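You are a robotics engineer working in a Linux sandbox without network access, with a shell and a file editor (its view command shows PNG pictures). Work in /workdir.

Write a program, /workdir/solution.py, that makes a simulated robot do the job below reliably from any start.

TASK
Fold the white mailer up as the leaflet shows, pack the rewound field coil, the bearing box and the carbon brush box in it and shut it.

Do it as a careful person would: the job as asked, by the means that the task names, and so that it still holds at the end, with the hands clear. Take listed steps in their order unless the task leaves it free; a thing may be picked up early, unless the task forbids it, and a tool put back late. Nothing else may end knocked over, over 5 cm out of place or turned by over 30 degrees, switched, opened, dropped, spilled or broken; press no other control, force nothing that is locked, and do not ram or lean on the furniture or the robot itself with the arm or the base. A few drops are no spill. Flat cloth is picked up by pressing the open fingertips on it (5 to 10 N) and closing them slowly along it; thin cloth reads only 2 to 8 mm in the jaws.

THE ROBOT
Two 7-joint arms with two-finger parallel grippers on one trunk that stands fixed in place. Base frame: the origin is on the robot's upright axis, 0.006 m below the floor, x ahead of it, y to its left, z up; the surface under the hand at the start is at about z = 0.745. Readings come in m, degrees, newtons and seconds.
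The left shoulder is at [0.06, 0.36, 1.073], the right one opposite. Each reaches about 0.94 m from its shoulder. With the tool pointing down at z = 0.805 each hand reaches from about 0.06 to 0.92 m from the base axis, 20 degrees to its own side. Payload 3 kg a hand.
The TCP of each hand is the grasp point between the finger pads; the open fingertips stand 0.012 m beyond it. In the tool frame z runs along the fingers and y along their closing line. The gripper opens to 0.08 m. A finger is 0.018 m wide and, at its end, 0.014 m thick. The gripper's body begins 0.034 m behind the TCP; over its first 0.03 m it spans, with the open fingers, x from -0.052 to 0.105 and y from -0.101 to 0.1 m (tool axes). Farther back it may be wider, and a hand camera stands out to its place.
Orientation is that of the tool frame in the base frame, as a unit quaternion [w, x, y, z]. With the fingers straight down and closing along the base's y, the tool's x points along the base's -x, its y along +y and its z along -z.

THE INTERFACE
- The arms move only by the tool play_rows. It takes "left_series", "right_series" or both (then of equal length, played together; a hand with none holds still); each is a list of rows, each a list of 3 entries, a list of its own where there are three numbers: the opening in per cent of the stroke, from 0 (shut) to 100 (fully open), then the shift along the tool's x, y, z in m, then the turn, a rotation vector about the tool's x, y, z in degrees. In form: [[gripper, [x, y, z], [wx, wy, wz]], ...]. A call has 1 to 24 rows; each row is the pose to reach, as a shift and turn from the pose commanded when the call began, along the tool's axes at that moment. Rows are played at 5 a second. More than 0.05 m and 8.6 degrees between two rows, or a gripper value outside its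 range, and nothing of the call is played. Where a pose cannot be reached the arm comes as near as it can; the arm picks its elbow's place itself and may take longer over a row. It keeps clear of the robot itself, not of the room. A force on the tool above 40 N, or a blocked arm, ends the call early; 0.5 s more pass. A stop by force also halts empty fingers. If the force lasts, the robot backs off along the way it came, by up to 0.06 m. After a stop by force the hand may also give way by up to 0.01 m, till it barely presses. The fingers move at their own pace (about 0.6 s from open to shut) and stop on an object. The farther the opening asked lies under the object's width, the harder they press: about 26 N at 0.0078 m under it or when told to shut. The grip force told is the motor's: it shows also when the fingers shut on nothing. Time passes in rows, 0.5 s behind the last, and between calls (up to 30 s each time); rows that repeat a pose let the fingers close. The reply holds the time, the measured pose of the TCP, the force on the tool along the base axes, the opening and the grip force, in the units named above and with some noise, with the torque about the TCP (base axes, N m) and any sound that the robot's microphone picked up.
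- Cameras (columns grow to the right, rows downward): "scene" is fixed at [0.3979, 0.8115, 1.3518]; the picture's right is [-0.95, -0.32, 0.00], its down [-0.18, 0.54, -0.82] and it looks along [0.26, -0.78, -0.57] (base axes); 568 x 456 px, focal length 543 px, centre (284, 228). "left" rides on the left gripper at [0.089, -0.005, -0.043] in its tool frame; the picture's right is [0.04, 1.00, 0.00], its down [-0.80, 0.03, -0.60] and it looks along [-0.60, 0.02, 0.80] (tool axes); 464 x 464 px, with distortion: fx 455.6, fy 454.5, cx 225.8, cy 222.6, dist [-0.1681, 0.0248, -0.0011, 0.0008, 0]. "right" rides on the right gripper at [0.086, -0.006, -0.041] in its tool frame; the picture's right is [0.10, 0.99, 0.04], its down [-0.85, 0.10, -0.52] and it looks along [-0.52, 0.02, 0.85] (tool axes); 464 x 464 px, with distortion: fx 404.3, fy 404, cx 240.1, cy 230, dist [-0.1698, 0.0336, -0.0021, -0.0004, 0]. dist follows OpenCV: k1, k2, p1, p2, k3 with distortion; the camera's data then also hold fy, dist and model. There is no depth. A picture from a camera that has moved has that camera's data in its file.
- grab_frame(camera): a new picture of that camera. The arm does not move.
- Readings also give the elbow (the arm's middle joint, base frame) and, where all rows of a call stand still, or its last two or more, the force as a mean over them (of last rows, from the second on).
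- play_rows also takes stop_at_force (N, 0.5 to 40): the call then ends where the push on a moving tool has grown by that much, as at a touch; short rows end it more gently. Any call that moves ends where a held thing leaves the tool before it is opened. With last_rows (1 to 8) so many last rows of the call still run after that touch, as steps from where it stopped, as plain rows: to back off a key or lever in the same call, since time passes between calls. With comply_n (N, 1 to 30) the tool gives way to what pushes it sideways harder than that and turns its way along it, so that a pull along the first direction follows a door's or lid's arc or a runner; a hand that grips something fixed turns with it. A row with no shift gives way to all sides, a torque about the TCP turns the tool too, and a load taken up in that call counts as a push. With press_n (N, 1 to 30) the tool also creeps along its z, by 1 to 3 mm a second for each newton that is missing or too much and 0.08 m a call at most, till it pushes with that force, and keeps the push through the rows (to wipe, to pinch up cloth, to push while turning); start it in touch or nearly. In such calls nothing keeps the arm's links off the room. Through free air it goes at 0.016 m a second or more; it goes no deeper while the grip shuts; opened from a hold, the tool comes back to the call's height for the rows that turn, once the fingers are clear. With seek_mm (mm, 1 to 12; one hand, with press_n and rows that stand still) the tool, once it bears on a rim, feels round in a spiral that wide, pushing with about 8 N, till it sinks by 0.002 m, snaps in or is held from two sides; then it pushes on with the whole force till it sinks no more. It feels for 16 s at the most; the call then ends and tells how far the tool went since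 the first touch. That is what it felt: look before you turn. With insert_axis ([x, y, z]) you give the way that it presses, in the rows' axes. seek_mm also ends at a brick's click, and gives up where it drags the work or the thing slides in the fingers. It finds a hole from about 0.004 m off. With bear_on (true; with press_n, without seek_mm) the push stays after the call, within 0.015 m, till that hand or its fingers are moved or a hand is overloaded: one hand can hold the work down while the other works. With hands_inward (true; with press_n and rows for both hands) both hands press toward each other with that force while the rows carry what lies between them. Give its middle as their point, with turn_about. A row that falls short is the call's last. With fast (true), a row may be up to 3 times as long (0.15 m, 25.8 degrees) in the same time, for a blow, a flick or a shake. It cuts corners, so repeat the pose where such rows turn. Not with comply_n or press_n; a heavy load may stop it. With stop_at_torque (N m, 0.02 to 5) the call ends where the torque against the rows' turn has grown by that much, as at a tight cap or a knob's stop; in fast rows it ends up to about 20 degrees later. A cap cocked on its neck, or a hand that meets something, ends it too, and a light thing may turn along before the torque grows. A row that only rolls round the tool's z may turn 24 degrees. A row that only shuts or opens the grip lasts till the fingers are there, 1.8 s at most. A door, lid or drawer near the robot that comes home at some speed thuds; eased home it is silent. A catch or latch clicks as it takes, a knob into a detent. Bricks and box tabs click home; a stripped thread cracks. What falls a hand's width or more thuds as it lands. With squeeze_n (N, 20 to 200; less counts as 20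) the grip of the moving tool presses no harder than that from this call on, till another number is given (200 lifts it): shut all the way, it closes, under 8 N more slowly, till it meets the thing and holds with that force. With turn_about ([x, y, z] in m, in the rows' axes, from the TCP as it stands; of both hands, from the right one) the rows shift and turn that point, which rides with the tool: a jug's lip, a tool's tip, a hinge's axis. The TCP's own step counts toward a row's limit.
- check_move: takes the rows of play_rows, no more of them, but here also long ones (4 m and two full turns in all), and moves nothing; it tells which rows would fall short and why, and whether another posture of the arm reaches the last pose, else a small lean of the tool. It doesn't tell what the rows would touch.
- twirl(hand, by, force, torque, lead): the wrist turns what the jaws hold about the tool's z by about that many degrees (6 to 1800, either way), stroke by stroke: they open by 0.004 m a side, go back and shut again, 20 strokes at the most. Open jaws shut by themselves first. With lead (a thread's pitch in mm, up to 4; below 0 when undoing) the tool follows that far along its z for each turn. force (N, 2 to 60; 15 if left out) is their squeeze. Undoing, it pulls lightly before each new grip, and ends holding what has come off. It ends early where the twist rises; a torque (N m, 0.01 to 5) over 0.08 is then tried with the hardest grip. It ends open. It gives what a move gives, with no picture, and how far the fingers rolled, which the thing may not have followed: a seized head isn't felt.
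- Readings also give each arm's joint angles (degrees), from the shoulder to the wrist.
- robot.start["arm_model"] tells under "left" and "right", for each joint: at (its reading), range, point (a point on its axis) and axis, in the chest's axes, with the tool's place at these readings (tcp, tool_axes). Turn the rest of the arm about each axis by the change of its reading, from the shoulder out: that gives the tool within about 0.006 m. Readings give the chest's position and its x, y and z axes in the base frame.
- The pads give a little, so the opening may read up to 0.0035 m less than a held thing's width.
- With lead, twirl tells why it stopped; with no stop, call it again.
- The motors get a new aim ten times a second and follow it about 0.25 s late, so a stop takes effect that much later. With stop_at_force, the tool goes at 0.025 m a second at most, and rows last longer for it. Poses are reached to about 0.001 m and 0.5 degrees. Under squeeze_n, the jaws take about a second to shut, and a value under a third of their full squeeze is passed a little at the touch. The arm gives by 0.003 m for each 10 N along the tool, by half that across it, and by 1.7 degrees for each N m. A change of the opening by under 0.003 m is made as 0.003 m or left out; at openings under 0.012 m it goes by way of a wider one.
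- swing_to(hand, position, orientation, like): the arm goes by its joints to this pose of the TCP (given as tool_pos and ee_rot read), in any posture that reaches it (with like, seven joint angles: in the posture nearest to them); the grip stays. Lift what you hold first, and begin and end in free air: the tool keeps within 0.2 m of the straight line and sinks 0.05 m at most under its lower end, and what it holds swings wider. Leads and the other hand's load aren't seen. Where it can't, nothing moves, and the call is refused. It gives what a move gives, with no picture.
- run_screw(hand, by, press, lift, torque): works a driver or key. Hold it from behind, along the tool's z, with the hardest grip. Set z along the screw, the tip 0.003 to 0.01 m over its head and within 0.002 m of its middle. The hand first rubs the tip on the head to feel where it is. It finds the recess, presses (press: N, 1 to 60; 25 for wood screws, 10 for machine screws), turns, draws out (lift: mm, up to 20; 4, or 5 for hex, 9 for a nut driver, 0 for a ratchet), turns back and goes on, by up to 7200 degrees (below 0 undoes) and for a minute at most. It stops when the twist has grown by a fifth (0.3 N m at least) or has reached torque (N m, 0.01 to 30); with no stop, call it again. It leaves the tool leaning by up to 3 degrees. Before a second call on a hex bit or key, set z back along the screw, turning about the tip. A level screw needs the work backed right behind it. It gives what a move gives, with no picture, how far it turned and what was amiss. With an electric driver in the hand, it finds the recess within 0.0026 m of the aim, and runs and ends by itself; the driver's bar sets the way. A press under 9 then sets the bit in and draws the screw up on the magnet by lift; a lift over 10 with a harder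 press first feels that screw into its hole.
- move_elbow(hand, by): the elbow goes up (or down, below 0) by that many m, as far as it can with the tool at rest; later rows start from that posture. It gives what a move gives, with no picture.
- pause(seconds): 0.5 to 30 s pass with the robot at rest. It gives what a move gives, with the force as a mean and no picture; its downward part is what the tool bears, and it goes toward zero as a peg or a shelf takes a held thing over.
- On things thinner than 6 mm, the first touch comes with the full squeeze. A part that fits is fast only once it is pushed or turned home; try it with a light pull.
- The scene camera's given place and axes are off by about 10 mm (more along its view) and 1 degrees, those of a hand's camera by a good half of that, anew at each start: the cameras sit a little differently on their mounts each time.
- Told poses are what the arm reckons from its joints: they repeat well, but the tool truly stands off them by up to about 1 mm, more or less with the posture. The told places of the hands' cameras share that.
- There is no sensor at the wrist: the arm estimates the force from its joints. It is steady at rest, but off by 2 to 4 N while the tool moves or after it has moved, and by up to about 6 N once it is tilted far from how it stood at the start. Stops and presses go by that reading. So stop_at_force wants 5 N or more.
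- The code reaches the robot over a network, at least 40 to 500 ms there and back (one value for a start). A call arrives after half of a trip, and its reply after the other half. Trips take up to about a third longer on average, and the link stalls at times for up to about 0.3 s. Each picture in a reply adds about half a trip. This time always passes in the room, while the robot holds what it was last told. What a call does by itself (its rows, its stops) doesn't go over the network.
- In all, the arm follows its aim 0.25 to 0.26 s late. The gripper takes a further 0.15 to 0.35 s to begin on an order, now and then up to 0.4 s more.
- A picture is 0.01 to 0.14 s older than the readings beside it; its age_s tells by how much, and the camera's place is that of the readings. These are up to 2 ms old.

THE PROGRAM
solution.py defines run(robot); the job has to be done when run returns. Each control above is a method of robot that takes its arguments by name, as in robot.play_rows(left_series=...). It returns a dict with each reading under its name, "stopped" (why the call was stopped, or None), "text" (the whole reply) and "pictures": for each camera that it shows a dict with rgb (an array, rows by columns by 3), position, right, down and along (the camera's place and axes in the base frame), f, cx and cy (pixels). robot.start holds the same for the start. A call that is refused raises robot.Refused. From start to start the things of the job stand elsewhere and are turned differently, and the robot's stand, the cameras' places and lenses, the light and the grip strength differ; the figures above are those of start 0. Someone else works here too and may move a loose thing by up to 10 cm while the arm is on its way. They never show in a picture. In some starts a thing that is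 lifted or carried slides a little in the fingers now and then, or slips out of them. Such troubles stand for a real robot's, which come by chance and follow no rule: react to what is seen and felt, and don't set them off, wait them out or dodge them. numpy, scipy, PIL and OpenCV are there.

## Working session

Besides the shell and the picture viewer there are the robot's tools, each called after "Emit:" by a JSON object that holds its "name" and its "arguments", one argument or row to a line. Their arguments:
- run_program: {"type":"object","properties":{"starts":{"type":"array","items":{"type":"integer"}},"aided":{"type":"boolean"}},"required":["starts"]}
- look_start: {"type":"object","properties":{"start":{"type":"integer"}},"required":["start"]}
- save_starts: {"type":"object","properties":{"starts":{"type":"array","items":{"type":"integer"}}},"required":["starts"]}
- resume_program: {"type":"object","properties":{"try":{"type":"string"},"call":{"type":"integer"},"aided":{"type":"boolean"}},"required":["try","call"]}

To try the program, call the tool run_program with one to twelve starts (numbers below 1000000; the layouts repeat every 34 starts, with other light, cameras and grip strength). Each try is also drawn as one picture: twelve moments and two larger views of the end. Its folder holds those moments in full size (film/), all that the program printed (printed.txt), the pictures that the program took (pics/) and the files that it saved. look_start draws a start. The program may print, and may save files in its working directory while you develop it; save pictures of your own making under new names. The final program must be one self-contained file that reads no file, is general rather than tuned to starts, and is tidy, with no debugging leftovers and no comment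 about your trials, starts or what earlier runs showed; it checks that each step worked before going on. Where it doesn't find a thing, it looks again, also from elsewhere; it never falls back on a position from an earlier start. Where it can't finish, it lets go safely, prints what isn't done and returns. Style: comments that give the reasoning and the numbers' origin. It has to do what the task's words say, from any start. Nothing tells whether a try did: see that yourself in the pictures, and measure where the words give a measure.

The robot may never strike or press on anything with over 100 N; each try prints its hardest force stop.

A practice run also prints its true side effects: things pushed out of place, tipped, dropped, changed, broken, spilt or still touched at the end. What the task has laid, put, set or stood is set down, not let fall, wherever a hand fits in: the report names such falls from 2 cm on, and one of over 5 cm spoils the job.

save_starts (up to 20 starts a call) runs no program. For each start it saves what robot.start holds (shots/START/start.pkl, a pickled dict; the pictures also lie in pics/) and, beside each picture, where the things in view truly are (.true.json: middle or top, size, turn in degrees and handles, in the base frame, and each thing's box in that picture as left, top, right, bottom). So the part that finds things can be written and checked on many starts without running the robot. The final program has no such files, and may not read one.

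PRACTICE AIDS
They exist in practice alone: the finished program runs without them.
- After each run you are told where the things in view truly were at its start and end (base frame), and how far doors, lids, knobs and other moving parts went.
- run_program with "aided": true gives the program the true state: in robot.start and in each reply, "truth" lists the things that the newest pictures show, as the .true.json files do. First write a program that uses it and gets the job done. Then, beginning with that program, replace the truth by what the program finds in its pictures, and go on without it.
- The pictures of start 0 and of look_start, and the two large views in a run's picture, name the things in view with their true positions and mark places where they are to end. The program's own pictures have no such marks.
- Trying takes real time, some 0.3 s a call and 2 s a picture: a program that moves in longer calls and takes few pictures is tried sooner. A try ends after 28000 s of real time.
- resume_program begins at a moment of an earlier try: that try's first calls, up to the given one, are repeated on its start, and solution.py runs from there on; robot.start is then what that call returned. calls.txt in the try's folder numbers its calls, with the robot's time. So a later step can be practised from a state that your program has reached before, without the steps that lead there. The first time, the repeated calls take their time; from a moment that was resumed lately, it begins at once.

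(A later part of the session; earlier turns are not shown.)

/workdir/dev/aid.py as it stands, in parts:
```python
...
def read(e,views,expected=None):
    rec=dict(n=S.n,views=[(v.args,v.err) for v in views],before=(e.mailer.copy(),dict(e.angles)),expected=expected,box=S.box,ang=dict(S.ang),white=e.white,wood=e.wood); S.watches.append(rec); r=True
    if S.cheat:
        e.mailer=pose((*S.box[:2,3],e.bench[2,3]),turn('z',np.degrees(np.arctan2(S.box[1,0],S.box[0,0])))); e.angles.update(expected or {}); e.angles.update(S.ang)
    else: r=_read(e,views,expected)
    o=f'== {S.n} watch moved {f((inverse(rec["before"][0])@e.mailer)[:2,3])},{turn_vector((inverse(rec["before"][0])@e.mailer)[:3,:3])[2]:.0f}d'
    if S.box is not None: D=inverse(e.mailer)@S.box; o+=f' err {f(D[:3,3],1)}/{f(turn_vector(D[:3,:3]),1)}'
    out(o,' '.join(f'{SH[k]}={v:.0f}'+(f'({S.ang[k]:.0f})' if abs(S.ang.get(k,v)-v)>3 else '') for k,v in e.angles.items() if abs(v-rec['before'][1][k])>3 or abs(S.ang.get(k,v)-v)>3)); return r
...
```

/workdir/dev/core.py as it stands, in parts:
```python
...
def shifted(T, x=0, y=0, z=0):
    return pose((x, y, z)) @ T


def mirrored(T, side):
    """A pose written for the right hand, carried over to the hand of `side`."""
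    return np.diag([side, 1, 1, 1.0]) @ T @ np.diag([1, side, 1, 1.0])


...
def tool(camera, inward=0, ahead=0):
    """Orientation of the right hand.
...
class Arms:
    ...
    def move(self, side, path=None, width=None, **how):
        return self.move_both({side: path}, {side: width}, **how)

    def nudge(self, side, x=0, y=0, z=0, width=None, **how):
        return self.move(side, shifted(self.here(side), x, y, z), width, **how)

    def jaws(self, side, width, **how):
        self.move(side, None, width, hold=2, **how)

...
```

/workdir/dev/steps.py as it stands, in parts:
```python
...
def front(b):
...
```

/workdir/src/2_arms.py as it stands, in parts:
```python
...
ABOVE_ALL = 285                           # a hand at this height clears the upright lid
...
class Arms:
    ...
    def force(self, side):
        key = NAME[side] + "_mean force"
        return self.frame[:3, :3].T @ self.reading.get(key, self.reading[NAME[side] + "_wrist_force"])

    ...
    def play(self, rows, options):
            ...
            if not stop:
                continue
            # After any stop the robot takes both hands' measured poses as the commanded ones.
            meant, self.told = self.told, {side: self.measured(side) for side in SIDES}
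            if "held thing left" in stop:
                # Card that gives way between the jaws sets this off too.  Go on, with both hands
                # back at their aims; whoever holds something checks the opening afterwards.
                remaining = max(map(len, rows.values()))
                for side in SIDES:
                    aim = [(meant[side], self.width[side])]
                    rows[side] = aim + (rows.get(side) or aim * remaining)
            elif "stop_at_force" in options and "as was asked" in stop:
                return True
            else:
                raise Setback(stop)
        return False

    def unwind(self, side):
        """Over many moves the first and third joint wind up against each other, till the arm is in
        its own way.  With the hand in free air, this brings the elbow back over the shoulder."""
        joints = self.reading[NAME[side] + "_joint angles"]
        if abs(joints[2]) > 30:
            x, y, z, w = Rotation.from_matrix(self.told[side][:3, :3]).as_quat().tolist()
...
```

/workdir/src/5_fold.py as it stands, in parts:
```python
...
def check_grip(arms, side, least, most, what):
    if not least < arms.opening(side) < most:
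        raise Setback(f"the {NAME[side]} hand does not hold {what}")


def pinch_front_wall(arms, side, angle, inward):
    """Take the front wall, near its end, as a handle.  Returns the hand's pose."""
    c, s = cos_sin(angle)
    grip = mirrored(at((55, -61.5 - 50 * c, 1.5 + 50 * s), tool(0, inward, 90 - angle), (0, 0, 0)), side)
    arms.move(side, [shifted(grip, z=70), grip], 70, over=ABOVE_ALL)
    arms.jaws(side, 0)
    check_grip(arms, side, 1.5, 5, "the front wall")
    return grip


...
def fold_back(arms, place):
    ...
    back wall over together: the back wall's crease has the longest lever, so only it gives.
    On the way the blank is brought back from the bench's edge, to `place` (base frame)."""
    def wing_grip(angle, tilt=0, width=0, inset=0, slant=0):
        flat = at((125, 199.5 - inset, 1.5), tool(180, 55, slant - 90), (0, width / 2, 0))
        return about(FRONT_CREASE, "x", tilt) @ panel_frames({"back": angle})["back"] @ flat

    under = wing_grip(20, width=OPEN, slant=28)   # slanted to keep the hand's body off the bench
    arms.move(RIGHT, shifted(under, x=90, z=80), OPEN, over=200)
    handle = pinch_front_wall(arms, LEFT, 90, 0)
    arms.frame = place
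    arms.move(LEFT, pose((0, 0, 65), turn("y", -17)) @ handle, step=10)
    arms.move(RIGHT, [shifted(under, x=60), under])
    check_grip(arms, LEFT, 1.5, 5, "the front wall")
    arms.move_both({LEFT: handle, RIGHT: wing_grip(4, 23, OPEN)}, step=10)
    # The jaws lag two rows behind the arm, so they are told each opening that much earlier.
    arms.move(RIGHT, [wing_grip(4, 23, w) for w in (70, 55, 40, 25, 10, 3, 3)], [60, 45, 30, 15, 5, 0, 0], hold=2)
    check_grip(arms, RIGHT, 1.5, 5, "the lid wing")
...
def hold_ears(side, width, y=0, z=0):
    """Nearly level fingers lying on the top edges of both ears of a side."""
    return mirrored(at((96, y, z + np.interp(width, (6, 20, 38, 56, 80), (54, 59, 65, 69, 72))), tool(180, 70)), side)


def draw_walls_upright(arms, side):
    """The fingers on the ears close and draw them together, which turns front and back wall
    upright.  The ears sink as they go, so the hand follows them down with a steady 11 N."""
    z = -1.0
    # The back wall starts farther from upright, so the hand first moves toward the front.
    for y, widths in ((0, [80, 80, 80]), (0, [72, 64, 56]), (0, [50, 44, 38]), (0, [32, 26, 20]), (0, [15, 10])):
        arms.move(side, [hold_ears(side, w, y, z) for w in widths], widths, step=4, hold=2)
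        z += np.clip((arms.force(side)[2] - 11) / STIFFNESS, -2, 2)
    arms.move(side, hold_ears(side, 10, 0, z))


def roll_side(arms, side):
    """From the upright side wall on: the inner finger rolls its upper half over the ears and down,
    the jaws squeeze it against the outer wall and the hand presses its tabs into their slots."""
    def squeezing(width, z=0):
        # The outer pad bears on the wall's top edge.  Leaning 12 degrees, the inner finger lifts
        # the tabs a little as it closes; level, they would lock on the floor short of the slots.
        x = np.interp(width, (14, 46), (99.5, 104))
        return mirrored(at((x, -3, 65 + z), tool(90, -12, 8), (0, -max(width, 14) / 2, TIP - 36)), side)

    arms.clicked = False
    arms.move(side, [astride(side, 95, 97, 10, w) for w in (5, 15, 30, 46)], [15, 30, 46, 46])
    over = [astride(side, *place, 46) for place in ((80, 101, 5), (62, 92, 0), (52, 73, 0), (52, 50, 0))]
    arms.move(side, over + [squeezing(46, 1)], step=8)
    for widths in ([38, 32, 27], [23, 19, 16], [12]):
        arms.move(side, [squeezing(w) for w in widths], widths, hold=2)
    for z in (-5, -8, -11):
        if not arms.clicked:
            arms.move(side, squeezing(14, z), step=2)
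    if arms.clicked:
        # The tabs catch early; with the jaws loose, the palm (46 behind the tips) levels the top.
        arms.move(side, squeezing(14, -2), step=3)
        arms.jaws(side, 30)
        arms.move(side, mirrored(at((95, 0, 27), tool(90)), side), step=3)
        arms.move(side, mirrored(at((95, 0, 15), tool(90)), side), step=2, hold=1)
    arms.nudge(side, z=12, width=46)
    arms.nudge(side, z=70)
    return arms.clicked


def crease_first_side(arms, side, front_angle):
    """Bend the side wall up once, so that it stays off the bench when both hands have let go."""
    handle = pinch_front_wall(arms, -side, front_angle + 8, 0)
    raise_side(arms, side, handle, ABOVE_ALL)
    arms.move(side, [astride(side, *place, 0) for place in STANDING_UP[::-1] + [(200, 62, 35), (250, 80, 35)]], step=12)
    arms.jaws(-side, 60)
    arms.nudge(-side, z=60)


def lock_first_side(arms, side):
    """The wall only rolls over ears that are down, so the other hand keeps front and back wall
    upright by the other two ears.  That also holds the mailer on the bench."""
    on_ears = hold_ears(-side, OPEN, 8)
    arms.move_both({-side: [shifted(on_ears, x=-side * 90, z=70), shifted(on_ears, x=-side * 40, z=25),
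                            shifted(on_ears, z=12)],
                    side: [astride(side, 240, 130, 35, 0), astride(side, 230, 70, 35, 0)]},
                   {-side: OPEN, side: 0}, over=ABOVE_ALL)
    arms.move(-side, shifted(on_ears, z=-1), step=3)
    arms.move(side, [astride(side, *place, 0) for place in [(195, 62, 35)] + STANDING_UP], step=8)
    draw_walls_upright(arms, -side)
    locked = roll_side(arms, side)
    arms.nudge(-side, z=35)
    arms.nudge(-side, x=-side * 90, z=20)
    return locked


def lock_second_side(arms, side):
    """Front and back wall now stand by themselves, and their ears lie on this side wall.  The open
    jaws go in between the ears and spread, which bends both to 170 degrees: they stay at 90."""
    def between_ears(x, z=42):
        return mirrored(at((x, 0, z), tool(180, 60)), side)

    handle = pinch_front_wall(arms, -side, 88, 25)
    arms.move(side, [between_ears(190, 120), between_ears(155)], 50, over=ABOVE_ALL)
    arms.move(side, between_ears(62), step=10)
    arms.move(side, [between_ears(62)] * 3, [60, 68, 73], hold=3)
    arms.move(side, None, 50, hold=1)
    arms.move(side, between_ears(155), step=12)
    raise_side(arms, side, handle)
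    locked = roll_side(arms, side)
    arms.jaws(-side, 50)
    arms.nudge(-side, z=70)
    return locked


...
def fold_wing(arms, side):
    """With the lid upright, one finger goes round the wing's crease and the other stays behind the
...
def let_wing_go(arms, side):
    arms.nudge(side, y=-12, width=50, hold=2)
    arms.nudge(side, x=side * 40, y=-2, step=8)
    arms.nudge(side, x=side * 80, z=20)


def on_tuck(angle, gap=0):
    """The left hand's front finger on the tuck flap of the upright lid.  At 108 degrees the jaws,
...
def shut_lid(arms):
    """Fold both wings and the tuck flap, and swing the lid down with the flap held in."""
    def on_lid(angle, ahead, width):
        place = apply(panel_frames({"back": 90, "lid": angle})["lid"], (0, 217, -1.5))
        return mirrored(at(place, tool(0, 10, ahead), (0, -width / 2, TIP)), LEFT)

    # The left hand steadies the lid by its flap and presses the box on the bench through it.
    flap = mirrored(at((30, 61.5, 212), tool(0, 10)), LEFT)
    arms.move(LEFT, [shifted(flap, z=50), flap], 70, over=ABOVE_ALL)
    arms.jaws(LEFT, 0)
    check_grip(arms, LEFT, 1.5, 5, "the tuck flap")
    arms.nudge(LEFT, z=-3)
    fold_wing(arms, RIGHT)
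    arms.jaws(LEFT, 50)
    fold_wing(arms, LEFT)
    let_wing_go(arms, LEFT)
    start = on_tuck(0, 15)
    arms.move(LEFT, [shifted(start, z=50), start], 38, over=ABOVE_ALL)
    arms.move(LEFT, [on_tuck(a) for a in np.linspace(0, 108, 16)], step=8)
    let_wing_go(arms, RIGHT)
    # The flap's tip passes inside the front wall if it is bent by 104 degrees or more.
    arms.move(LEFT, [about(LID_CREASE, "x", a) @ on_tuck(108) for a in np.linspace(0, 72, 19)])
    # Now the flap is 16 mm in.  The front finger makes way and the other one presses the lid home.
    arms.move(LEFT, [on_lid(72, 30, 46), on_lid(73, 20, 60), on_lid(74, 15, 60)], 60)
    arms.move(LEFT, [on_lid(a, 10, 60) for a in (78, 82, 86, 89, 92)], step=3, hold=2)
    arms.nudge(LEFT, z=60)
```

View /workdir/tmp/a.png

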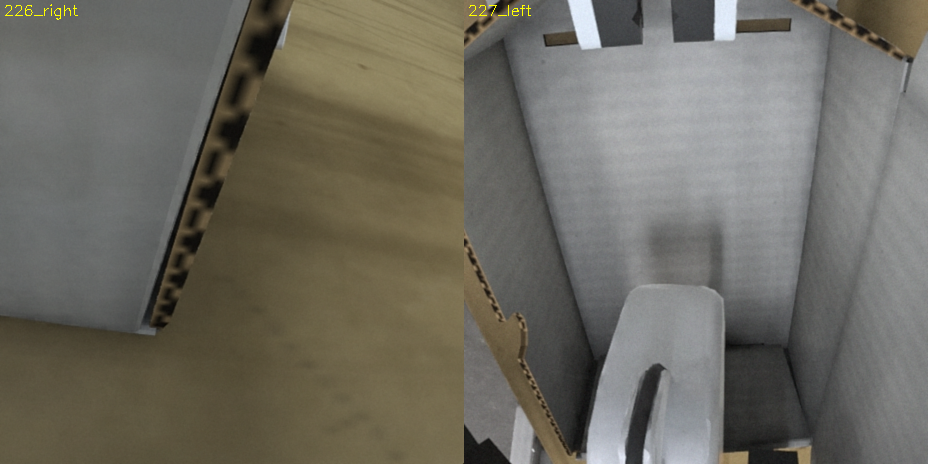

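```bash
cd /workdir && python3 - <<'E'
p='src/5_fold.py'; s=open(p).read()
a=s.index('    for widths in ([38, 32, 27]'); b=s.index('    arms.nudge(side, z=12, width=46)')
s=s[:a]+'''    for widths in ([38, 32, 27], [23, 19, 16]):
        arms.move(side, [squeezing(w) for w in widths], widths, hold=2)
    # The palm meets the top 3 mm lower.  While the jaws squeeze, their friction takes its push, so
    # they only slide the tabs over the slots, under half the load, and then open again.
    for newtons in (28, 34):
        if not arms.clicked:
            arms.move(side, squeezing(16, -3 - 15 / STIFFNESS), step=2)
            arms.jaws(side, 10)
            arms.move(side, squeezing(16, -3 - newtons / STIFFNESS), step=2)
            arms.jaws(side, 20)
'''+s[b:]
s=s.replace('''    # The back wall starts farther from upright, so the hand first moves toward the front.
    for y, widths in ((0, [80, 80, 80]), (0, [72, 64, 56]), (0, [50, 44, 38]), (0, [32, 26, 20]), (0, [15, 10])):
        arms.move(side, [hold_ears(side, w, y, z) for w in widths], widths, step=4, hold=2)''','''    for widths in ([80], [72, 64, 56], [50, 44, 38], [32, 26, 20], [15, 10]):
        arms.move(side, [hold_ears(side, w, -3, z) for w in widths], widths, step=4, hold=2)''').replace("hold_ears(side, 10, 0, z)","hold_ears(side, 10, -3, z)").replace("hold_ears(-side, OPEN, 8)","hold_ears(-side, OPEN, 4)")
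open(p,'w').write(s)
E
./res 050_start23 155 6 9
```

```text
(no output)
```

Emit:
{"name": "resume_program", "arguments": {
  "try": "050_start23",
  "call": 155,
  "aided": true
}}

```text
start 23: the program ran to its end; ended at 438 s after 50 calls; force stops 0; side effects: mb box left inner is still touched; picture: runs/053_start23/film.png
truly, at the start (base frame, m): white mailer middle [0.564, 0.174, 0.751], turned 113.0 degrees; rewound field coil middle [0.597, -0.23, 0.758], turned -149.0 degrees; white mailer inside top [0.56, 0.173, 0.752], turned 113.0 degrees; carbon brush box middle [0.38, -0.117, 0.758], turned -14.0 degrees; white mailer left lid wing middle [0.435, 0.001, 0.751], turned to -0.0 degrees (shut 90.0, open 0.0); white mailer left back ear middle [0.526, 0.026, 0.751], turned to -0.0 degrees (shut 90.0, open 0.0); white mailer left inner wall middle [0.641, -0.01, 0.751], turned to -0.0 degrees (shut 90.0, open 0.0); white mailer left wall top middle [0.627, 0.022, 0.751], turned to -0.0 degrees (shut 90.0, open 0.0); white mailer left outer wall middle [0.614, 0.054, 0.751], turned to -0.0 degrees (shut 90.0, open 0.0); white mailer right wall top middle [0.5, 0.326, 0.751], turned to -0.0 degrees (shut 90.0, open 0.0); white mailer right front ear middle [0.601, 0.323, 0.751], turned to -0.0 degrees (shut 90.0, open 0.0); white mailer right outer wall middle [0.514, 0.294, 0.751], turned to -0.0 degrees (shut 90.0, open 0.0); white mailer right inner wall middle [0.487, 0.358, 0.751], turned to -0.0 degrees (shut 90.0, open 0.0); white mailer lid middle [0.394, 0.103, 0.751], turned to -0.0 degrees (shut 90.0, open 0.0); white mailer back wall middle [0.478, 0.138, 0.751], turned to -0.0 degrees (shut 90.0, open 0.0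); white mailer tuck flap middle [0.313, 0.069, 0.751], turned to 0.0 degrees (shut 90.0, open 0.0)
truly, at the end (base frame, m): white mailer middle [0.411, 0.004, 0.751], turned -88.0 degrees; rewound field coil middle [0.608, -0.332, 0.758], turned 179.0 degrees; white mailer inside top [0.415, 0.004, 0.752], turned -88.0 degrees; bearing box middle [0.393, 0.496, 0.757], turned 56.0 degrees; carbon brush box middle [0.41, -0.413, 0.758], turned 0.0 degrees; white mailer left wall top middle [0.407, 0.098, 0.813], turned to 98.9 degrees (shut 90.0, open 0.0); white mailer left outer wall middle [0.407, 0.102, 0.782], turned to 90.1 degrees (shut 90.0, open 0.0); white mailer left inner wall middle [0.408, 0.074, 0.79], turned to 37.5 degrees (shut 90.0, open 0.0); white mailer left back ear middle [0.442, 0.1, 0.782], turned to 89.7 degrees (shut 90.0, open 0.0); white mailer left front ear middle [0.372, 0.097, 0.782], turned to 89.7 degrees (shut 90.0, open 0.0); white mailer right wall top middle [0.414, -0.091, 0.814], turned to 78.7 degrees (shut 90.0, open 0.0); white mailer right front ear middle [0.379, -0.093, 0.782], turned to 89.5 degrees (shut 90.0, open 0.0); white mailer right inner wall middle [0.414, -0.088, 0.784], turned to 100.5 degrees (shut 90.0, open 0.0); white mailer left lid wing middle [0.473, 0.116, 0.874], turned to 0.0 degrees (shut 90.0, open 0.0); white mailer right outer wall middle [0.414, -0.095, 0.782], turned to 89.6 degrees (shut 90.0, open 0.0); white mailer back wall middle [0.473, 0.006, 0.782], turned to 87.9 degrees (shut 90.0, open 0.0)
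truly, parts that move: white mailer left lid wing turns from 90 (shut) to 0 (open) degrees: -0 at the start, -0 to 1.3 on the way, 0 at the end; white mailer left back ear turns from 90 (shut) to 0 (open) degrees: -0 at the start, -0 to 158 on the way, 89.7 at the end; white mailer left inner wall turns from 90 (shut) to 0 (open) degrees: -0 at the start, -0 to 43.4 on the way, 37.5 at the end; white mailer left wall top turns from 90 (shut) to 0 (open) degrees: -0 at the start, -0.1 to 99.5 on the way, 98.9 at the end; white mailer left outer wall turns from 90 (shut) to 0 (open) degrees: -0 at the start, -0 to 90.3 on the way, 90.1 at the end; white mailer right wall top turns from 90 (shut) to 0 (open) degrees: -0 at the start, -0.2 to 79.6 on the way, 78.7 at the end; white mailer right front ear turns from 90 (shut) to 0 (open) degrees: -0 at the start, -0 to 95.9 on the way, 89.5 at the end; white mailer right outer wall turns from 90 (shut) to 0 (open) degrees: -0 at the start, -0 to 92.5 on the way, 89.6 at the end
lock2, attempt 1: left hand out of reach, approached as far as the arm can
while letting go: left hand out of reach, approached as far as the arm can
unfinished lock2
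```

```bash
cd /workdir && ./lf
```

```text
/workdir/runs/053_start23/
157 lock_first_side:29 L[-97,4,84 F0,1,0 g79.8] R[234,1,66 F0,2,-1 g0.0] box 0,0,0/0,0,0 
158 lock_first_side:33 L[-98,5,75 F-3,-3,11 g79.1] 
159 lock_first_side:34 R[103,-1,94 F2,0,0 g0.0] box -1,-1,0/0,0,-1 ri=4 rt=5 ro=92 rbe=94 rfe=95
160 draw_walls_upright:83 L[-97,-2,73 F-1,1,5 g79.6] B=59 F=61
161 draw_walls_upright:83 L[-97,-2,70 F-3,0,11 g55.0] B=69 F=72
162 draw_walls_upright:83 L[-97,-2,66 F-2,1,13 g37.0] box -1,-1,1/0,0,-1 B=76 F=80 rt=8
163 draw_walls_upright:83 L[-98,-1,61 F-2,1,13 g19.1] B=80 F=89 rbe=90 rfe=90
164 draw_walls_upright:83 L[-98,-2,58 F-1,-2,11 g8.5] box -8,-1,0/0,0,0 lbe=72 rt=3 ro=89
165 draw_walls_upright:85 L[-98,-2,58 F-1,-2,11 g8.5] 
166 roll_side:98 R[123,1,93 F0,0,-1 g46.2] box -8,-1,1/0,0,0 rt=8
167 roll_side:0 R[87,3,28 F-1,0,3 g46.7] box -8,-1,0/0,0,0 lfe=67 ri=88 rt=69
168 roll_side:2 L[-97,-3,56 F-1,0,5 g9.9] R[93,2,29 F-1,0,1 g28.3] box 2,-2,0/0,0,0 lbe=61 B=83 lfe=59 ri=94
169 roll_side:2 R[98,2,29 F1,0,1 g15.0] box 2,-1,0/0,0,0 F=87 ri=109
170 roll_side:7 R[98,2,24 F3,-1,9 g15.2] box 2,-2,0/0,0,0 
171 roll_side:8 R[99,3,24 F5,-2,10 g12.9] 
172 roll_side:9 R[99,2,24 F10,-2,24 g13.1] 
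173 roll_side:10 R[99,2,24 F-2,0,2 g20.0] box 4,-2,0/0,0,0 ri=106 rt=66
174 roll_side:7 R[98,2,23 F0,0,6 g20.9] ri=97 rt=74
175 roll_side:8 R[100,2,24 F5,-1,9 g12.6] box 3,-2,0/0,0,0 ri=109 rt=71
   ! 176 {'heard': 'click, click'}
176 roll_side:9 R[100,2,23 F11,-4,28 g13.3] ri=101 rt=80
177 roll_side:10 R[100,2,23 F0,0,1 g20.0] box 3,-2,0/0,0,1 B=87
178 roll_side:11 R[98,2,25 F-2,-1,0 g46.0] 
179 roll_side:12 R[98,2,95 F1,1,0 g46.0] 
180 lock_first_side:37 L[-97,-3,89 F0,0,-2 g9.9] box 3,-2,2/0,0,0 
181 lock_first_side:38 L[-187,-3,109 F1,1,-1 g9.9] box 3,-2,0/0,0,0 
   ~ 186 right 80,-44,-47,149,-30,64,-17 > 27,-30,2,151,7,57,-47 -0.2,0.4,0.3
== 186 watch moved 3,-2,0d err 0.0,0.0,0.3/0.0,0.0,0.0 F=88 B=87 lfe=59 lbe=61 rfe=90 rbe=90 ro=90 rt=79 ri=100
187 pinch_front_wall:61 R[50,-64,41 F0,0,0 g69.9] box 0,0,0/0,0,0 
188 pinch_front_wall:62 R[50,-64,40 F0,1,-1 g3.0] box 0,1,0/0,0,0 
190 lock_second_side:49 L[-155,-1,41 F1,1,0 g49.9] 
191 lock_second_side:50 L[-63,0,42 F-5,0,-2 g49.9] box 4,4,3/2,0,-2 lbe=138 lfe=150 F=89
192 lock_second_side:51 L[-64,0,43 F-4,2,-2 g71.8] box 2,3,4/2,1,-1 lbe=158 lfe=161
193 lock_second_side:52 L[-63,-1,42 F-2,1,-1 g48.5] box 3,3,4/2,1,-1 lbe=141 lfe=148
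194 lock_second_side:53 L[-156,0,42 F2,2,0 g48.8] box 0,1,2/2,0,0 lbe=85 lfe=87
195 raise_side:64 L[-260,-1,36 F0,-1,0 g0.0] box 0,1,2/1,0,0 
196 raise_side:65 R[57,-63,76 F0,0,-2 g3.0] box 0,1,46/1,10,0 
197 raise_side:66 L[-205,-1,31 F2,-1,-1 g0.0] box 0,1,46/1,11,0 
198 raise_side:67 R[50,-63,41 F0,0,1 g3.0] box 0,1,3/1,1,0 li=6 lt=6 lo=13
199 raise_side:70 L[-104,0,93 F-1,1,0 g0.0] box 0,1,1/0,0,0 lbe=90 lo=90
200 roll_side:98 L[-125,0,92 F0,-1,1 g45.5] lt=10
   ! 201 {'left hand out of reach, approached as far as the arm can': 'row 15 (row 15: the arm would meet the other arm; short by 0.004 m and 2.0 degrees)'} 61,18,-21,148,-16,15,58 58,16,-7,147,100,17,-138
201 roll_side:0 L[-86,1,37 F3,-2,3 g46.0] box 1,1,0/0,0,0 li=43 lt=100 lfe=90
## lock2, attempt 1: left hand out of reach, approached as far as the arm can
202 let_go:46 L[-86,1,36 F1,-1,2 g61.2] box 0,1,0/0,0,0 li=38
   ! 203 {'left hand out of reach, approached as far as the arm can': 'row 1 (row 1: the arm would meet the other arm; short by 0.01 m and 0.0 degrees)'} 61,18,-22,148,-17,15,59 58,16,-7,147,100,17,-138
203 let_go:46 L[-86,1,36 F1,-1,1 g61.2] 
## while letting go: left hand out of reach, approached as far as the arm can
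204 let_go:46 R[50,-63,40 F0,1,-2 g17.9] 
205 let_go:46 R[80,-65,103 F0,1,-3 g17.9] 
## unfinished lock2
```

```bash
cd /workdir && python3 - <<'E'
p='src/5_fold.py'; s=open(p).read()
a=s.index('    # The palm meets the top 3 mm lower.'); b=s.index('    arms.nudge(side, z=70)\n    return arms.clicked')
s=s[:a]+'''    # The palm meets the top 6 mm lower.  Once the jaws squeeze, their friction takes most of any
    # further push, so the tabs are loaded first and then slid over their slots.
    for newtons in (20, 28, 12):
        if not arms.clicked:
            arms.move(side, squeezing(16, -6 - newtons / STIFFNESS), step=2)
            arms.jaws(side, 11)
            arms.move(side, squeezing(16, -6 - 31 / STIFFNESS), step=1, hold=3)
            arms.move(side, squeezing(16, -4), step=4)
            arms.jaws(side, 17)
    arms.jaws(side, 46)
'''+s[b:]
s=s.replace("[32, 26, 20], [15, 10]):","[32, 26, 20], [15]):").replace("hold_ears(side, w, -3, z)","hold_ears(side, w, -1.5, z)").replace("hold_ears(side, 10, -3, z)","hold_ears(side, 15, -1.5, z)").replace("hold_ears(-side, OPEN, 4)","hold_ears(-side, OPEN, 5)")
s=s.replace("def pinch_front_wall(arms, side, angle, inward):","def pinch_front_wall(arms, side, angle, x=55, inward=0):").replace("at((55, -61.5 - 50 * c, 1.5 + 50 * s), tool(0, inward","at((x, -61.5 - 52 * c, 1.5 + 52 * s), tool(0, inward")
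s=s.replace("pinch_front_wall(arms, LEFT, 90, 0)","pinch_front_wall(arms, LEFT, 90)").replace("front_angle + 8, 0)","front_angle + 8)").replace("pinch_front_wall(arms, -side, 88, 25)","pinch_front_wall(arms, -side, 88, 68, 30)")
open(p,'w').write(s)
E
./res 050_start23 155 6 9
```

```text
(no output)
```

Emit:
{"name": "resume_program", "arguments": {
  "try": "050_start23",
  "call": 155,
  "aided": true
}}

```text
start 23: the program ran to its end; ended at 600 s after 126 calls; force stops 0; side effects: mb box left dust is still touched; picture: runs/054_start23/film.png
truly, at the start (base frame, m): white mailer middle [0.564, 0.174, 0.751], turned 113.0 degrees; rewound field coil middle [0.597, -0.23, 0.758], turned -149.0 degrees; white mailer inside top [0.56, 0.173, 0.752], turned 113.0 degrees; carbon brush box middle [0.38, -0.117, 0.758], turned -14.0 degrees; white mailer left lid wing middle [0.435, 0.001, 0.751], turned to -0.0 degrees (shut 90.0, open 0.0); white mailer left back ear middle [0.526, 0.026, 0.751], turned to -0.0 degrees (shut 90.0, open 0.0); white mailer left inner wall middle [0.641, -0.01, 0.751], turned to -0.0 degrees (shut 90.0, open 0.0); white mailer left wall top middle [0.627, 0.022, 0.751], turned to -0.0 degrees (shut 90.0, open 0.0); white mailer left outer wall middle [0.614, 0.054, 0.751], turned to -0.0 degrees (shut 90.0, open 0.0); white mailer right wall top middle [0.5, 0.326, 0.751], turned to -0.0 degrees (shut 90.0, open 0.0); white mailer right front ear middle [0.601, 0.323, 0.751], turned to -0.0 degrees (shut 90.0, open 0.0); white mailer right outer wall middle [0.514, 0.294, 0.751], turned to -0.0 degrees (shut 90.0, open 0.0); white mailer right inner wall middle [0.487, 0.358, 0.751], turned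 to -0.0 degrees (shut 90.0, open 0.0); white mailer lid middle [0.394, 0.103, 0.751], turned to -0.0 degrees (shut 90.0, open 0.0); white mailer back wall middle [0.478, 0.138, 0.751], turned to -0.0 degrees (shut 90.0, open 0.0); white mailer tuck flap middle [0.313, 0.069, 0.751], turned to 0.0 degrees (shut 90.0, open 0.0)
truly, at the end (base frame, m): white mailer middle [0.411, 0.002, 0.751], turned -87.0 degrees; rewound field coil middle [0.398, -0.049, 0.761], turned -176.0 degrees; white mailer inside top [0.415, 0.003, 0.752], turned -87.0 degrees; bearing box middle [0.395, 0.046, 0.76], turned 96.0 degrees; carbon brush box middle [0.402, 0.0, 0.761], turned 5.0 degrees; white mailer left lid wing middle [0.454, 0.111, 0.875], turned to 35.2 degrees (shut 90.0, open 0.0); white mailer right lid wing middle [0.456, -0.077, 0.875], turned to 103.5 degrees (shut 90.0, open 0.0); white mailer right wall top middle [0.416, -0.093, 0.814], turned to 80.9 degrees (shut 90.0, open 0.0); white mailer left wall top middle [0.405, 0.097, 0.813], turned to 92.7 degrees (shut 90.0, open 0.0); white mailer left back ear middle [0.44, 0.099, 0.781], turned to 89.5 degrees (shut 90.0, open 0.0); white mailer right back ear middle [0.451, -0.091, 0.781], turned to 89.5 degrees (shut 90.0, open 0.0); white mailer right outer wall middle [0.417, -0.096, 0.782], turned to 89.6 degrees (shut 90.0, open 0.0); white mailer right inner wall middle [0.416, -0.089, 0.784], turned to 98.4 degrees (shut 90.0, open 0.0); white mailer left outer wall middle [0.405, 0.101, 0.782], turned to 89.6 degrees (shut 90.0, open 0.0); white mailer lid middle [0.474, 0.006, 0.874], turned to -0.5 degrees (shut 90.0, open 0.0); white mailer left inner wall middle [0.406, 0.094, 0.782], turned to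 86.7 degrees (shut 90.0, open 0.0)
truly, parts that move: white mailer left lid wing turns from 90 (shut) to 0 (open) degrees: -0 at the start, -0 to 63.9 on the way, 35.2 at the end; white mailer left back ear turns from 90 (shut) to 0 (open) degrees: -0 at the start, -0 to 158.2 on the way, 89.5 at the end; white mailer left inner wall turns from 90 (shut) to 0 (open) degrees: -0 at the start, -0 to 110 on the way, 86.7 at the end; white mailer left wall top turns from 90 (shut) to 0 (open) degrees: -0 at the start, -0 to 99.2 on the way, 92.7 at the end; white mailer left outer wall turns from 90 (shut) to 0 (open) degrees: -0 at the start, -0 to 90.4 on the way, 89.6 at the end; white mailer right wall top turns from 90 (shut) to 0 (open) degrees: -0 at the start, -0 to 82.5 on the way, 80.9 at the end; white mailer right front ear turns from 90 (shut) to 0 (open) degrees: -0 at the start, -0 to 97 on the way, 89.5 at the end; white mailer right outer wall turns from 90 (shut) to 0 (open) degrees: -0 at the start, -0 to 92.9 on the way, 89.6 at the end
shut, attempt 1: the left hand does not hold the lid and its wing
unfinished shut
```

```bash
cd /workdir && ./last | grep -v "views_from\|raise_side\|look_at"
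```

```text
/workdir/runs/054_start23/
157 lock_first_side:30 L[-97,5,84 F-1,1,-1 g79.8] R[234,1,66 F0,2,-1 g0.0] box 0,0,0/0,0,0 
158 lock_first_side:34 L[-97,6,75 F-1,-2,12 g79.1] 
159 lock_first_side:35 R[103,0,94 F2,0,-1 g0.0] box -1,-1,0/0,0,-1 ri=4 rt=5 ro=93 rbe=95 rfe=96
160 draw_walls_upright:83 L[-97,0,73 F-1,1,4 g79.6] box -1,-1,0/0,0,0 B=58 F=62
161 draw_walls_upright:83 L[-97,-1,70 F-1,-2,8 g55.2] B=68 F=72
162 draw_walls_upright:83 L[-98,0,66 F-1,-2,15 g36.8] box -1,-1,1/0,0,0 B=77 F=81 rt=8
163 draw_walls_upright:83 L[-97,0,60 F0,-1,13 g18.6] box -10,-1,0/0,0,0 lbe=72 B=80 F=87 rt=3 ro=89 rbe=89 rfe=89
164 draw_walls_upright:83 L[-98,0,59 F-2,0,12 g13.1] 
165 draw_walls_upright:85 L[-98,0,59 F-3,-1,11 g13.1] 
166 roll_side:98 R[123,1,93 F-1,0,-1 g46.0] box -10,-1,1/0,0,0 
167 roll_side:0 R[86,3,29 F-1,0,3 g46.2] box -10,-1,0/0,0,0 lfe=67 ri=93 rt=65
168 roll_side:2 L[-98,-1,57 F1,0,4 g14.5] R[94,3,28 F-1,0,0 g26.0] box 2,-1,0/0,0,0 lbe=61 lfe=59 ri=101
169 roll_side:2 R[98,2,30 F-2,-1,2 g16.6] box 3,-1,1/0,0,0 ri=111
170 roll_side:7 R[97,2,24 F6,-3,24 g17.3] box 3,-1,0/0,0,0 B=83 ri=108
171 roll_side:8 R[99,2,24 F7,-4,24 g14.0] box 2,-1,0/0,0,0 rt=72
   ! 172 {'heard': 'click, click'}
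172 roll_side:9 R[98,2,22 F9,-5,32 g15.0] ri=98 rt=81
173 roll_side:10 R[98,2,26 F0,0,0 g12.9] box 1,-1,2/0,0,0 B=88
174 roll_side:11 R[98,3,26 F0,0,0 g16.8] box 2,-1,0/0,0,0 
175 roll_side:12 R[98,3,26 F0,0,0 g46.0] 
176 roll_side:13 L[-97,-1,56 F1,-1,-1 g14.7] R[98,2,95 F0,0,1 g46.0] 
177 lock_first_side:38 L[-96,-1,91 F1,1,-1 g14.7] box 5,0,0/0,0,-1 
178 lock_first_side:39 L[-187,-1,111 F2,0,-1 g14.7] 
   ~ 183 right 80,-44,-47,149,-30,64,-17 > 27,-30,2,151,6,57,-47 0.5,-0.1,0.5
== 183 watch moved 5,0,-1d err 0.0,0.0,0.3/0.0,0.0,0.0 F=87 B=88 lfe=58 lbe=61 rfe=90 rbe=90 ro=90 rt=81 ri=98
184 pinch_front_wall:61 R[60,-64,44 F-2,0,-1 g69.9] box 0,0,0/0,0,0 
185 pinch_front_wall:62 R[60,-64,43 F-1,0,-2 g3.0] box 0,0,0/0,0,1 
187 lock_second_side:50 L[-156,0,41 F-1,1,1 g49.9] box -1,-2,0/0,0,1 
188 lock_second_side:51 L[-64,0,41 F-4,1,-1 g49.9] R[62,-64,44 F5,0,-1 g3.0] box 3,2,2/2,0,-1 lbe=138 lfe=146 F=89
189 lock_second_side:52 L[-63,1,42 F-4,1,-1 g72.0] box 2,1,3/2,1,0 lbe=158 lfe=160
190 lock_second_side:53 L[-63,0,42 F-4,1,-2 g48.8] box 1,1,3/2,1,0 lbe=141 lfe=146
191 lock_second_side:54 L[-156,0,42 F2,0,0 g49.0] box -1,-1,2/1,0,1 lbe=86 lfe=87
197 roll_side:98 L[-126,0,92 F0,-1,1 g46.2] box -1,-2,1/1,0,1 lt=10
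198 roll_side:0 L[-90,2,26 F1,-1,2 g46.5] box -1,-2,0/0,0,1 li=57 lt=99
199 roll_side:2 L[-92,2,28 F12,-3,0 g29.4] R[56,-64,44 F-10,3,-1 g3.0] box -7,-2,2/0,1,2 li=64
200 roll_side:2 L[-97,2,29 F10,-3,3 g17.5] li=102 lt=72
201 roll_side:7 L[-96,2,23 F5,-6,24 g17.9] box -6,-2,0/0,0,2 
202 roll_side:8 L[-96,2,23 F4,-6,25 g17.0] 
203 roll_side:9 L[-96,3,23 F1,-7,37 g16.8] 
204 roll_side:10 L[-98,2,25 F8,-3,2 g12.9] box -5,-2,0/0,0,2 li=110
205 roll_side:11 L[-94,2,25 F1,-1,0 g16.8] R[60,-64,43 F-1,0,-1 g3.0] box -1,-2,0/0,0,1 
206 roll_side:7 L[-96,2,24 F2,-7,34 g17.3] box -3,-2,0/0,0,2 
207 roll_side:8 L[-95,2,24 F4,-7,32 g14.0] lt=69
208 roll_side:9 L[-95,2,24 F4,-9,35 g13.8] 
209 roll_side:10 L[-98,1,25 F10,-3,0 g12.9] R[57,-64,44 F-9,3,-3 g3.0] box -5,-2,1/0,0,2 lt=72
210 roll_side:11 L[-94,1,25 F3,-1,0 g17.0] R[60,-64,44 F-2,1,-1 g3.0] box -1,-1,0/0,0,1 li=105
   ! 211 {'heard': 'click, click'}
211 roll_side:7 L[-97,2,23 F6,-6,14 g17.9] box -2,-1,0/0,0,1 li=99 lt=81
212 roll_side:8 L[-96,2,23 F10,-5,12 g13.1] R[58,-64,43 F-7,3,-3 g3.0] box -3,-1,0/0,0,1 
213 roll_side:9 L[-95,2,22 F7,-7,28 g13.1] li=86 lt=95
214 roll_side:10 L[-97,1,25 F10,-4,0 g12.9] box -5,0,2/0,1,1 
215 roll_side:11 L[-94,1,25 F3,-2,-1 g16.8] box -1,-1,1/0,1,1 
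216 roll_side:12 L[-95,2,25 F1,-1,0 g46.0] R[61,-64,44 F-1,1,-1 g3.0] box -1,-1,1/1,0,1 
217 roll_side:13 L[-100,3,94 F-1,0,1 g46.0] 
218 lock_second_side:57 R[61,-64,43 F-1,1,-2 g49.9] box -1,-2,0/0,0,1 
219 lock_second_side:58 R[61,-64,113 F-1,1,-2 g49.9] 
   ~ 222 left 76,-44,-43,151,-28,63,-16 > 27,-33,2,153,6,57,-44 0.2,-0.6,-0.2
== 223 watch moved -1,-1,1d err 0.0,0.0,0.3/0.0,0.0,0.0 lfe=90 lbe=90 lo=90 lt=93 li=86
== 225 look field 330,606,90 err -2,-2,1d
226 pick_up:1 R[329,606,29 F-1,-1,-1 g67.9] 
227 pick_up:2 R[330,606,7 F0,0,1 g67.9] 
228 pick_up:4 R[330,606,7 F0,0,1 g41.6] 
229 pick_up:6 R[330,605,45 F0,0,-3 g41.6] 
230 pack:34 R[48,-4,95 F1,1,-1 g41.6] 
231 set_down:14 R[48,-3,36 F0,0,-1 g41.6] 
232 set_down:15 R[48,-3,14 F0,1,0 g41.6] 
233 set_down:16 R[49,-4,15 F0,0,-2 g41.6] 
234 set_down:17 R[49,-4,15 F0,0,0 g49.7] 
235 set_down:18 R[32,-4,84 F0,1,0 g49.7] 
== 237 look box -495,391,56 err 1,-2,0d
238 pick_up:1 L[-496,391,29 F1,-2,1 g70.8] 
239 pick_up:2 L[-496,392,7 F0,-2,1 g70.8] 
240 pick_up:4 L[-496,392,7 F0,-2,1 g44.2] 
241 pick_up:6 L[-496,392,45 F0,-2,0 g44.2] 
243 pack:34 L[-48,-3,96 F1,-2,-1 g44.2] 
244 set_down:14 L[-47,-3,36 F1,-2,1 g44.2] 
245 set_down:15 L[-47,-3,15 F0,-1,0 g44.2] 
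246 set_down:16 L[-47,-3,15 F0,-2,-1 g44.2] 
247 set_down:17 L[-47,-3,15 F0,-2,0 g52.2] 
248 set_down:18 L[-32,-3,83 F0,-1,1 g52.2] 
   ~ 251 right 26,-18,-31,138,-10,83,2 > -15,-16,8,139,-1,82,-8 0.4,0.2,0.8
== 251 look brush 412,408,90 err 0,-2,0d
252 pick_up:1 R[413,408,29 F0,0,0 g59.6] 
253 pick_up:2 R[413,408,7 F0,0,0 g59.6] 
254 pick_up:4 R[413,408,7 F0,0,1 g30.1] 
255 pick_up:6 R[413,407,45 F-1,1,-1 g30.1] 
256 pack:34 R[0,-3,95 F1,0,0 g30.1] 
257 set_down:14 R[1,-3,35 F0,-1,0 g30.1] 
258 set_down:15 R[0,-4,21 F-1,0,0 g30.1] 
259 set_down:16 R[1,-3,21 F0,0,0 g30.1] 
260 set_down:17 R[1,-3,21 F0,0,0 g38.2] 
261 set_down:18 R[1,-3,91 F0,1,-1 g38.2] 
   ~ 264 left 62,-39,-31,153,-17,60,-23 > 28,-34,2,153,6,58,-42 0.2,-0.1,0.6
== 265 watch moved 0,0,0d err 0.0,0.0,0.3/0.0,0.0,0.0 
266 shut_lid:10 L[-30,61,211 F0,0,2 g69.9] 
267 shut_lid:11 L[-30,61,211 F0,0,2 g3.0] 
268 shut_lid:13 L[-30,62,211 F-1,0,7 g3.0] 
270 fold_wing:79 R[122,114,136 F-1,2,-3 g49.9] box 1,-1,0/0,0,0 
271 fold_wing:80 R[58,70,137 F0,2,-3 g50.4] box 0,-1,0/0,0,0 rw=154
272 fold_wing:82 R[57,60,137 F-1,5,-5 g6.9] box 0,1,0/0,0,0 rw=172
273 shut_lid:15 L[-30,62,211 F0,0,0 g49.9] 
275 fold_wing:79 L[-121,113,136 F2,0,0 g49.9] box 0,1,0/0,0,-1 
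276 fold_wing:80 L[-73,68,136 F-34,-6,4 g49.0] R[73,65,137 F30,8,-1 g11.3] box 32,-12,0/0,0,14 lw=8 L=-3
277 fold_wing:82 L[-58,60,136 F-4,2,0 g0.0] R[58,60,137 F2,1,-4 g9.4] box 12,-11,0/0,0,9 lw=64
## shut, attempt 1: the left hand does not hold the lid and its wing
278 let_go:47 L[-58,61,136 F-3,3,0 g14.0] box 14,-15,0/0,0,11 lw=61
279 let_go:47 L[-125,60,149 F0,0,0 g15.0] box 1,0,0/0,0,0 lw=34 L=0
280 let_go:47 R[57,60,137 F-1,2,-4 g21.9] box 0,0,0/0,0,0 rw=158
281 let_go:47 R[126,60,149 F-2,3,-4 g21.6] box 1,1,0/0,0,1 rw=104
## unfinished shut
```

```bash
cd /workdir && python3 - <<'E'
p='src/5_fold.py'; s=open(p).read()
a=s.index('    # The palm meets the top 6 mm lower.'); b=s.index('    arms.nudge(side, z=70)\n    return arms.clicked')
s=s[:a]+'''    # Level again, the jaws close to the wall's own 10 mm, which brings the tabs over the slots
    # without much friction at the pads, and the palm comes down on the wall's top.
    for width in (10, 8):
        if not arms.clicked:
            level = mirrored(at((95, 2, 26), tool(90, 0, 8)), side)
            arms.move(side, level, 16, step=4, hold=1)
            arms.jaws(side, width)
            arms.bear_down(side, 31)
            arms.move(side, level, step=4)
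    arms.jaws(side, 46)
'''+s[b:]
a=s.index("    # The left hand steadies the lid by its flap"); b=s.index("    start = on_tuck(0, 15)")
s=s[:a]+'''    for side in SIDES:
        # The other hand steadies the lid by its flap and presses the box on the bench through it.
        flap = mirrored(at((30, 61.5, 212), tool(0, 10)), -side)
        arms.move(-side, [shifted(flap, z=50), flap], 70, over=ABOVE_ALL)
        arms.jaws(-side, 0)
        check_grip(arms, -side, 1.5, 5, "the tuck flap")
        arms.nudge(-side, z=-3)
        fold_wing(arms, side)
        if side == LEFT:
            let_wing_go(arms, LEFT)
            arms.jaws(RIGHT, 50)
            arms.move(RIGHT, [shifted(flap, z=50), shifted(flap, x=180, z=70)], step=30)
    arms.jaws(LEFT, 38)
'''+s[b:]
s=s.replace("arms.move(LEFT, [shifted(start, z=50), start], 38, over=ABOVE_ALL)","arms.move(LEFT, start, over=265)")
open(p,'w').write(s)
p='src/2_arms.py'; s=open(p).read()
s=s.rstrip('\n')+'''

    def bear_down(self, side, newtons):
        """Lower the hand, by 24 mm at most, till it presses with this force."""
        for _ in range(8):
            missing = newtons - self.force(side)[2]
            if missing > 2:
                self.nudge(side, z=-min(missing / STIFFNESS, 3), hold=2)


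'''
open(p,'w').write(s)
E
./res 050_start23 155 6 9
```

```text
(no output)
```

Emit:
{"name": "resume_program", "arguments": {
  "try": "050_start23",
  "call": 155,
  "aided": true
}}

```text
start 23: the program ran to its end; ended at 636 s after 152 calls; force stops 0; side effects: none; picture: runs/055_start23/film.png
truly, at the start (base frame, m): white mailer middle [0.564, 0.174, 0.751], turned 113.0 degrees; rewound field coil middle [0.597, -0.23, 0.758], turned -149.0 degrees; white mailer inside top [0.56, 0.173, 0.752], turned 113.0 degrees; carbon brush box middle [0.38, -0.117, 0.758], turned -14.0 degrees; white mailer left lid wing middle [0.435, 0.001, 0.751], turned to -0.0 degrees (shut 90.0, open 0.0); white mailer left back ear middle [0.526, 0.026, 0.751], turned to -0.0 degrees (shut 90.0, open 0.0); white mailer left inner wall middle [0.641, -0.01, 0.751], turned to -0.0 degrees (shut 90.0, open 0.0); white mailer left wall top middle [0.627, 0.022, 0.751], turned to -0.0 degrees (shut 90.0, open 0.0); white mailer left outer wall middle [0.614, 0.054, 0.751], turned to -0.0 degrees (shut 90.0, open 0.0); white mailer right wall top middle [0.5, 0.326, 0.751], turned to -0.0 degrees (shut 90.0, open 0.0); white mailer right front ear middle [0.601, 0.323, 0.751], turned to -0.0 degrees (shut 90.0, open 0.0); white mailer right outer wall middle [0.514, 0.294, 0.751], turned to -0.0 degrees (shut 90.0, open 0.0); white mailer right inner wall middle [0.487, 0.358, 0.751], turned to -0.0 degrees (shut 90.0, open 0.0); white mailer lid middle [0.394, 0.103, 0.751], turned to -0.0 degrees (shut 90.0, open 0.0); white mailer back wall middle [0.478, 0.138, 0.751], turned to -0.0 degrees (shut 90.0, open 0.0); white mailer tuck flap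 middle [0.313, 0.069, 0.751], turned to 0.0 degrees (shut 90.0, open 0.0)
truly, at the end (base frame, m): white mailer left wall top middle [0.413, 0.101, 0.814], turned to 88.9 degrees (shut 90.0, open 0.0); white mailer right wall top middle [0.418, -0.089, 0.814], turned to 86.9 degrees (shut 90.0, open 0.0); white mailer left lid wing middle [0.414, 0.092, 0.788], turned to 92.8 degrees (shut 90.0, open 0.0); white mailer right lid wing middle [0.418, -0.076, 0.789], turned to 102.5 degrees (shut 90.0, open 0.0); white mailer left outer wall middle [0.413, 0.104, 0.782], turned to 89.6 degrees (shut 90.0, open 0.0); white mailer right outer wall middle [0.418, -0.093, 0.782], turned to 89.6 degrees (shut 90.0, open 0.0); white mailer left inner wall middle [0.413, 0.097, 0.783], turned to 90.5 degrees (shut 90.0, open 0.0); white mailer right inner wall middle [0.418, -0.085, 0.783], turned to 92.5 degrees (shut 90.0, open 0.0); white mailer lid middle [0.416, 0.006, 0.811], turned to 91.0 degrees (shut 90.0, open 0.0); white mailer front wall middle [0.354, 0.004, 0.782], turned to 89.2 degrees (shut 90.0, open 0.0); white mailer tuck flap middle [0.357, 0.004, 0.781], turned to 88.6 degrees (shut 90.0, open 0.0); white mailer back wall middle [0.476, 0.007, 0.782], turned to 91.1 degrees (shut 90.0, open 0.0)
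truly, parts that move: white mailer left lid wing turns from 90 (shut) to 0 (open) degrees: -0 at the start, -0.1 to 172 on the way, 92.8 at the end; white mailer left back ear turns from 90 (shut) to 0 (open) degrees: -0 at the start, -0 to 161.1 on the way, 89.6 at the end; white mailer left inner wall turns from 90 (shut) to 0 (open) degrees: -0 at the start, -0 to 109.7 on the way, 90.5 at the end; white mailer left wall top turns from 90 (shut) to 0 (open) degrees: -0 at the start, -0 to 99.3 on the way, 88.9 at the end; white mailer left outer wall turns from 90 (shut) to 0 (open) degrees: -0 at the start, -0 to 90.4 on the way, 89.6 at the end; white mailer right wall top turns from 90 (shut) to 0 (open) degrees: -0 at the start, -0 to 89.5 on the way, 86.9 at the end; white mailer right front ear turns from 90 (shut) to 0 (open) degrees: -0 at the start, -0 to 97 on the way, 89.5 at the end; white mailer right outer wall turns from 90 (shut) to 0 (open) degrees: -0 at the start, -0 to 92.9 on the way, 89.6 at the end
```

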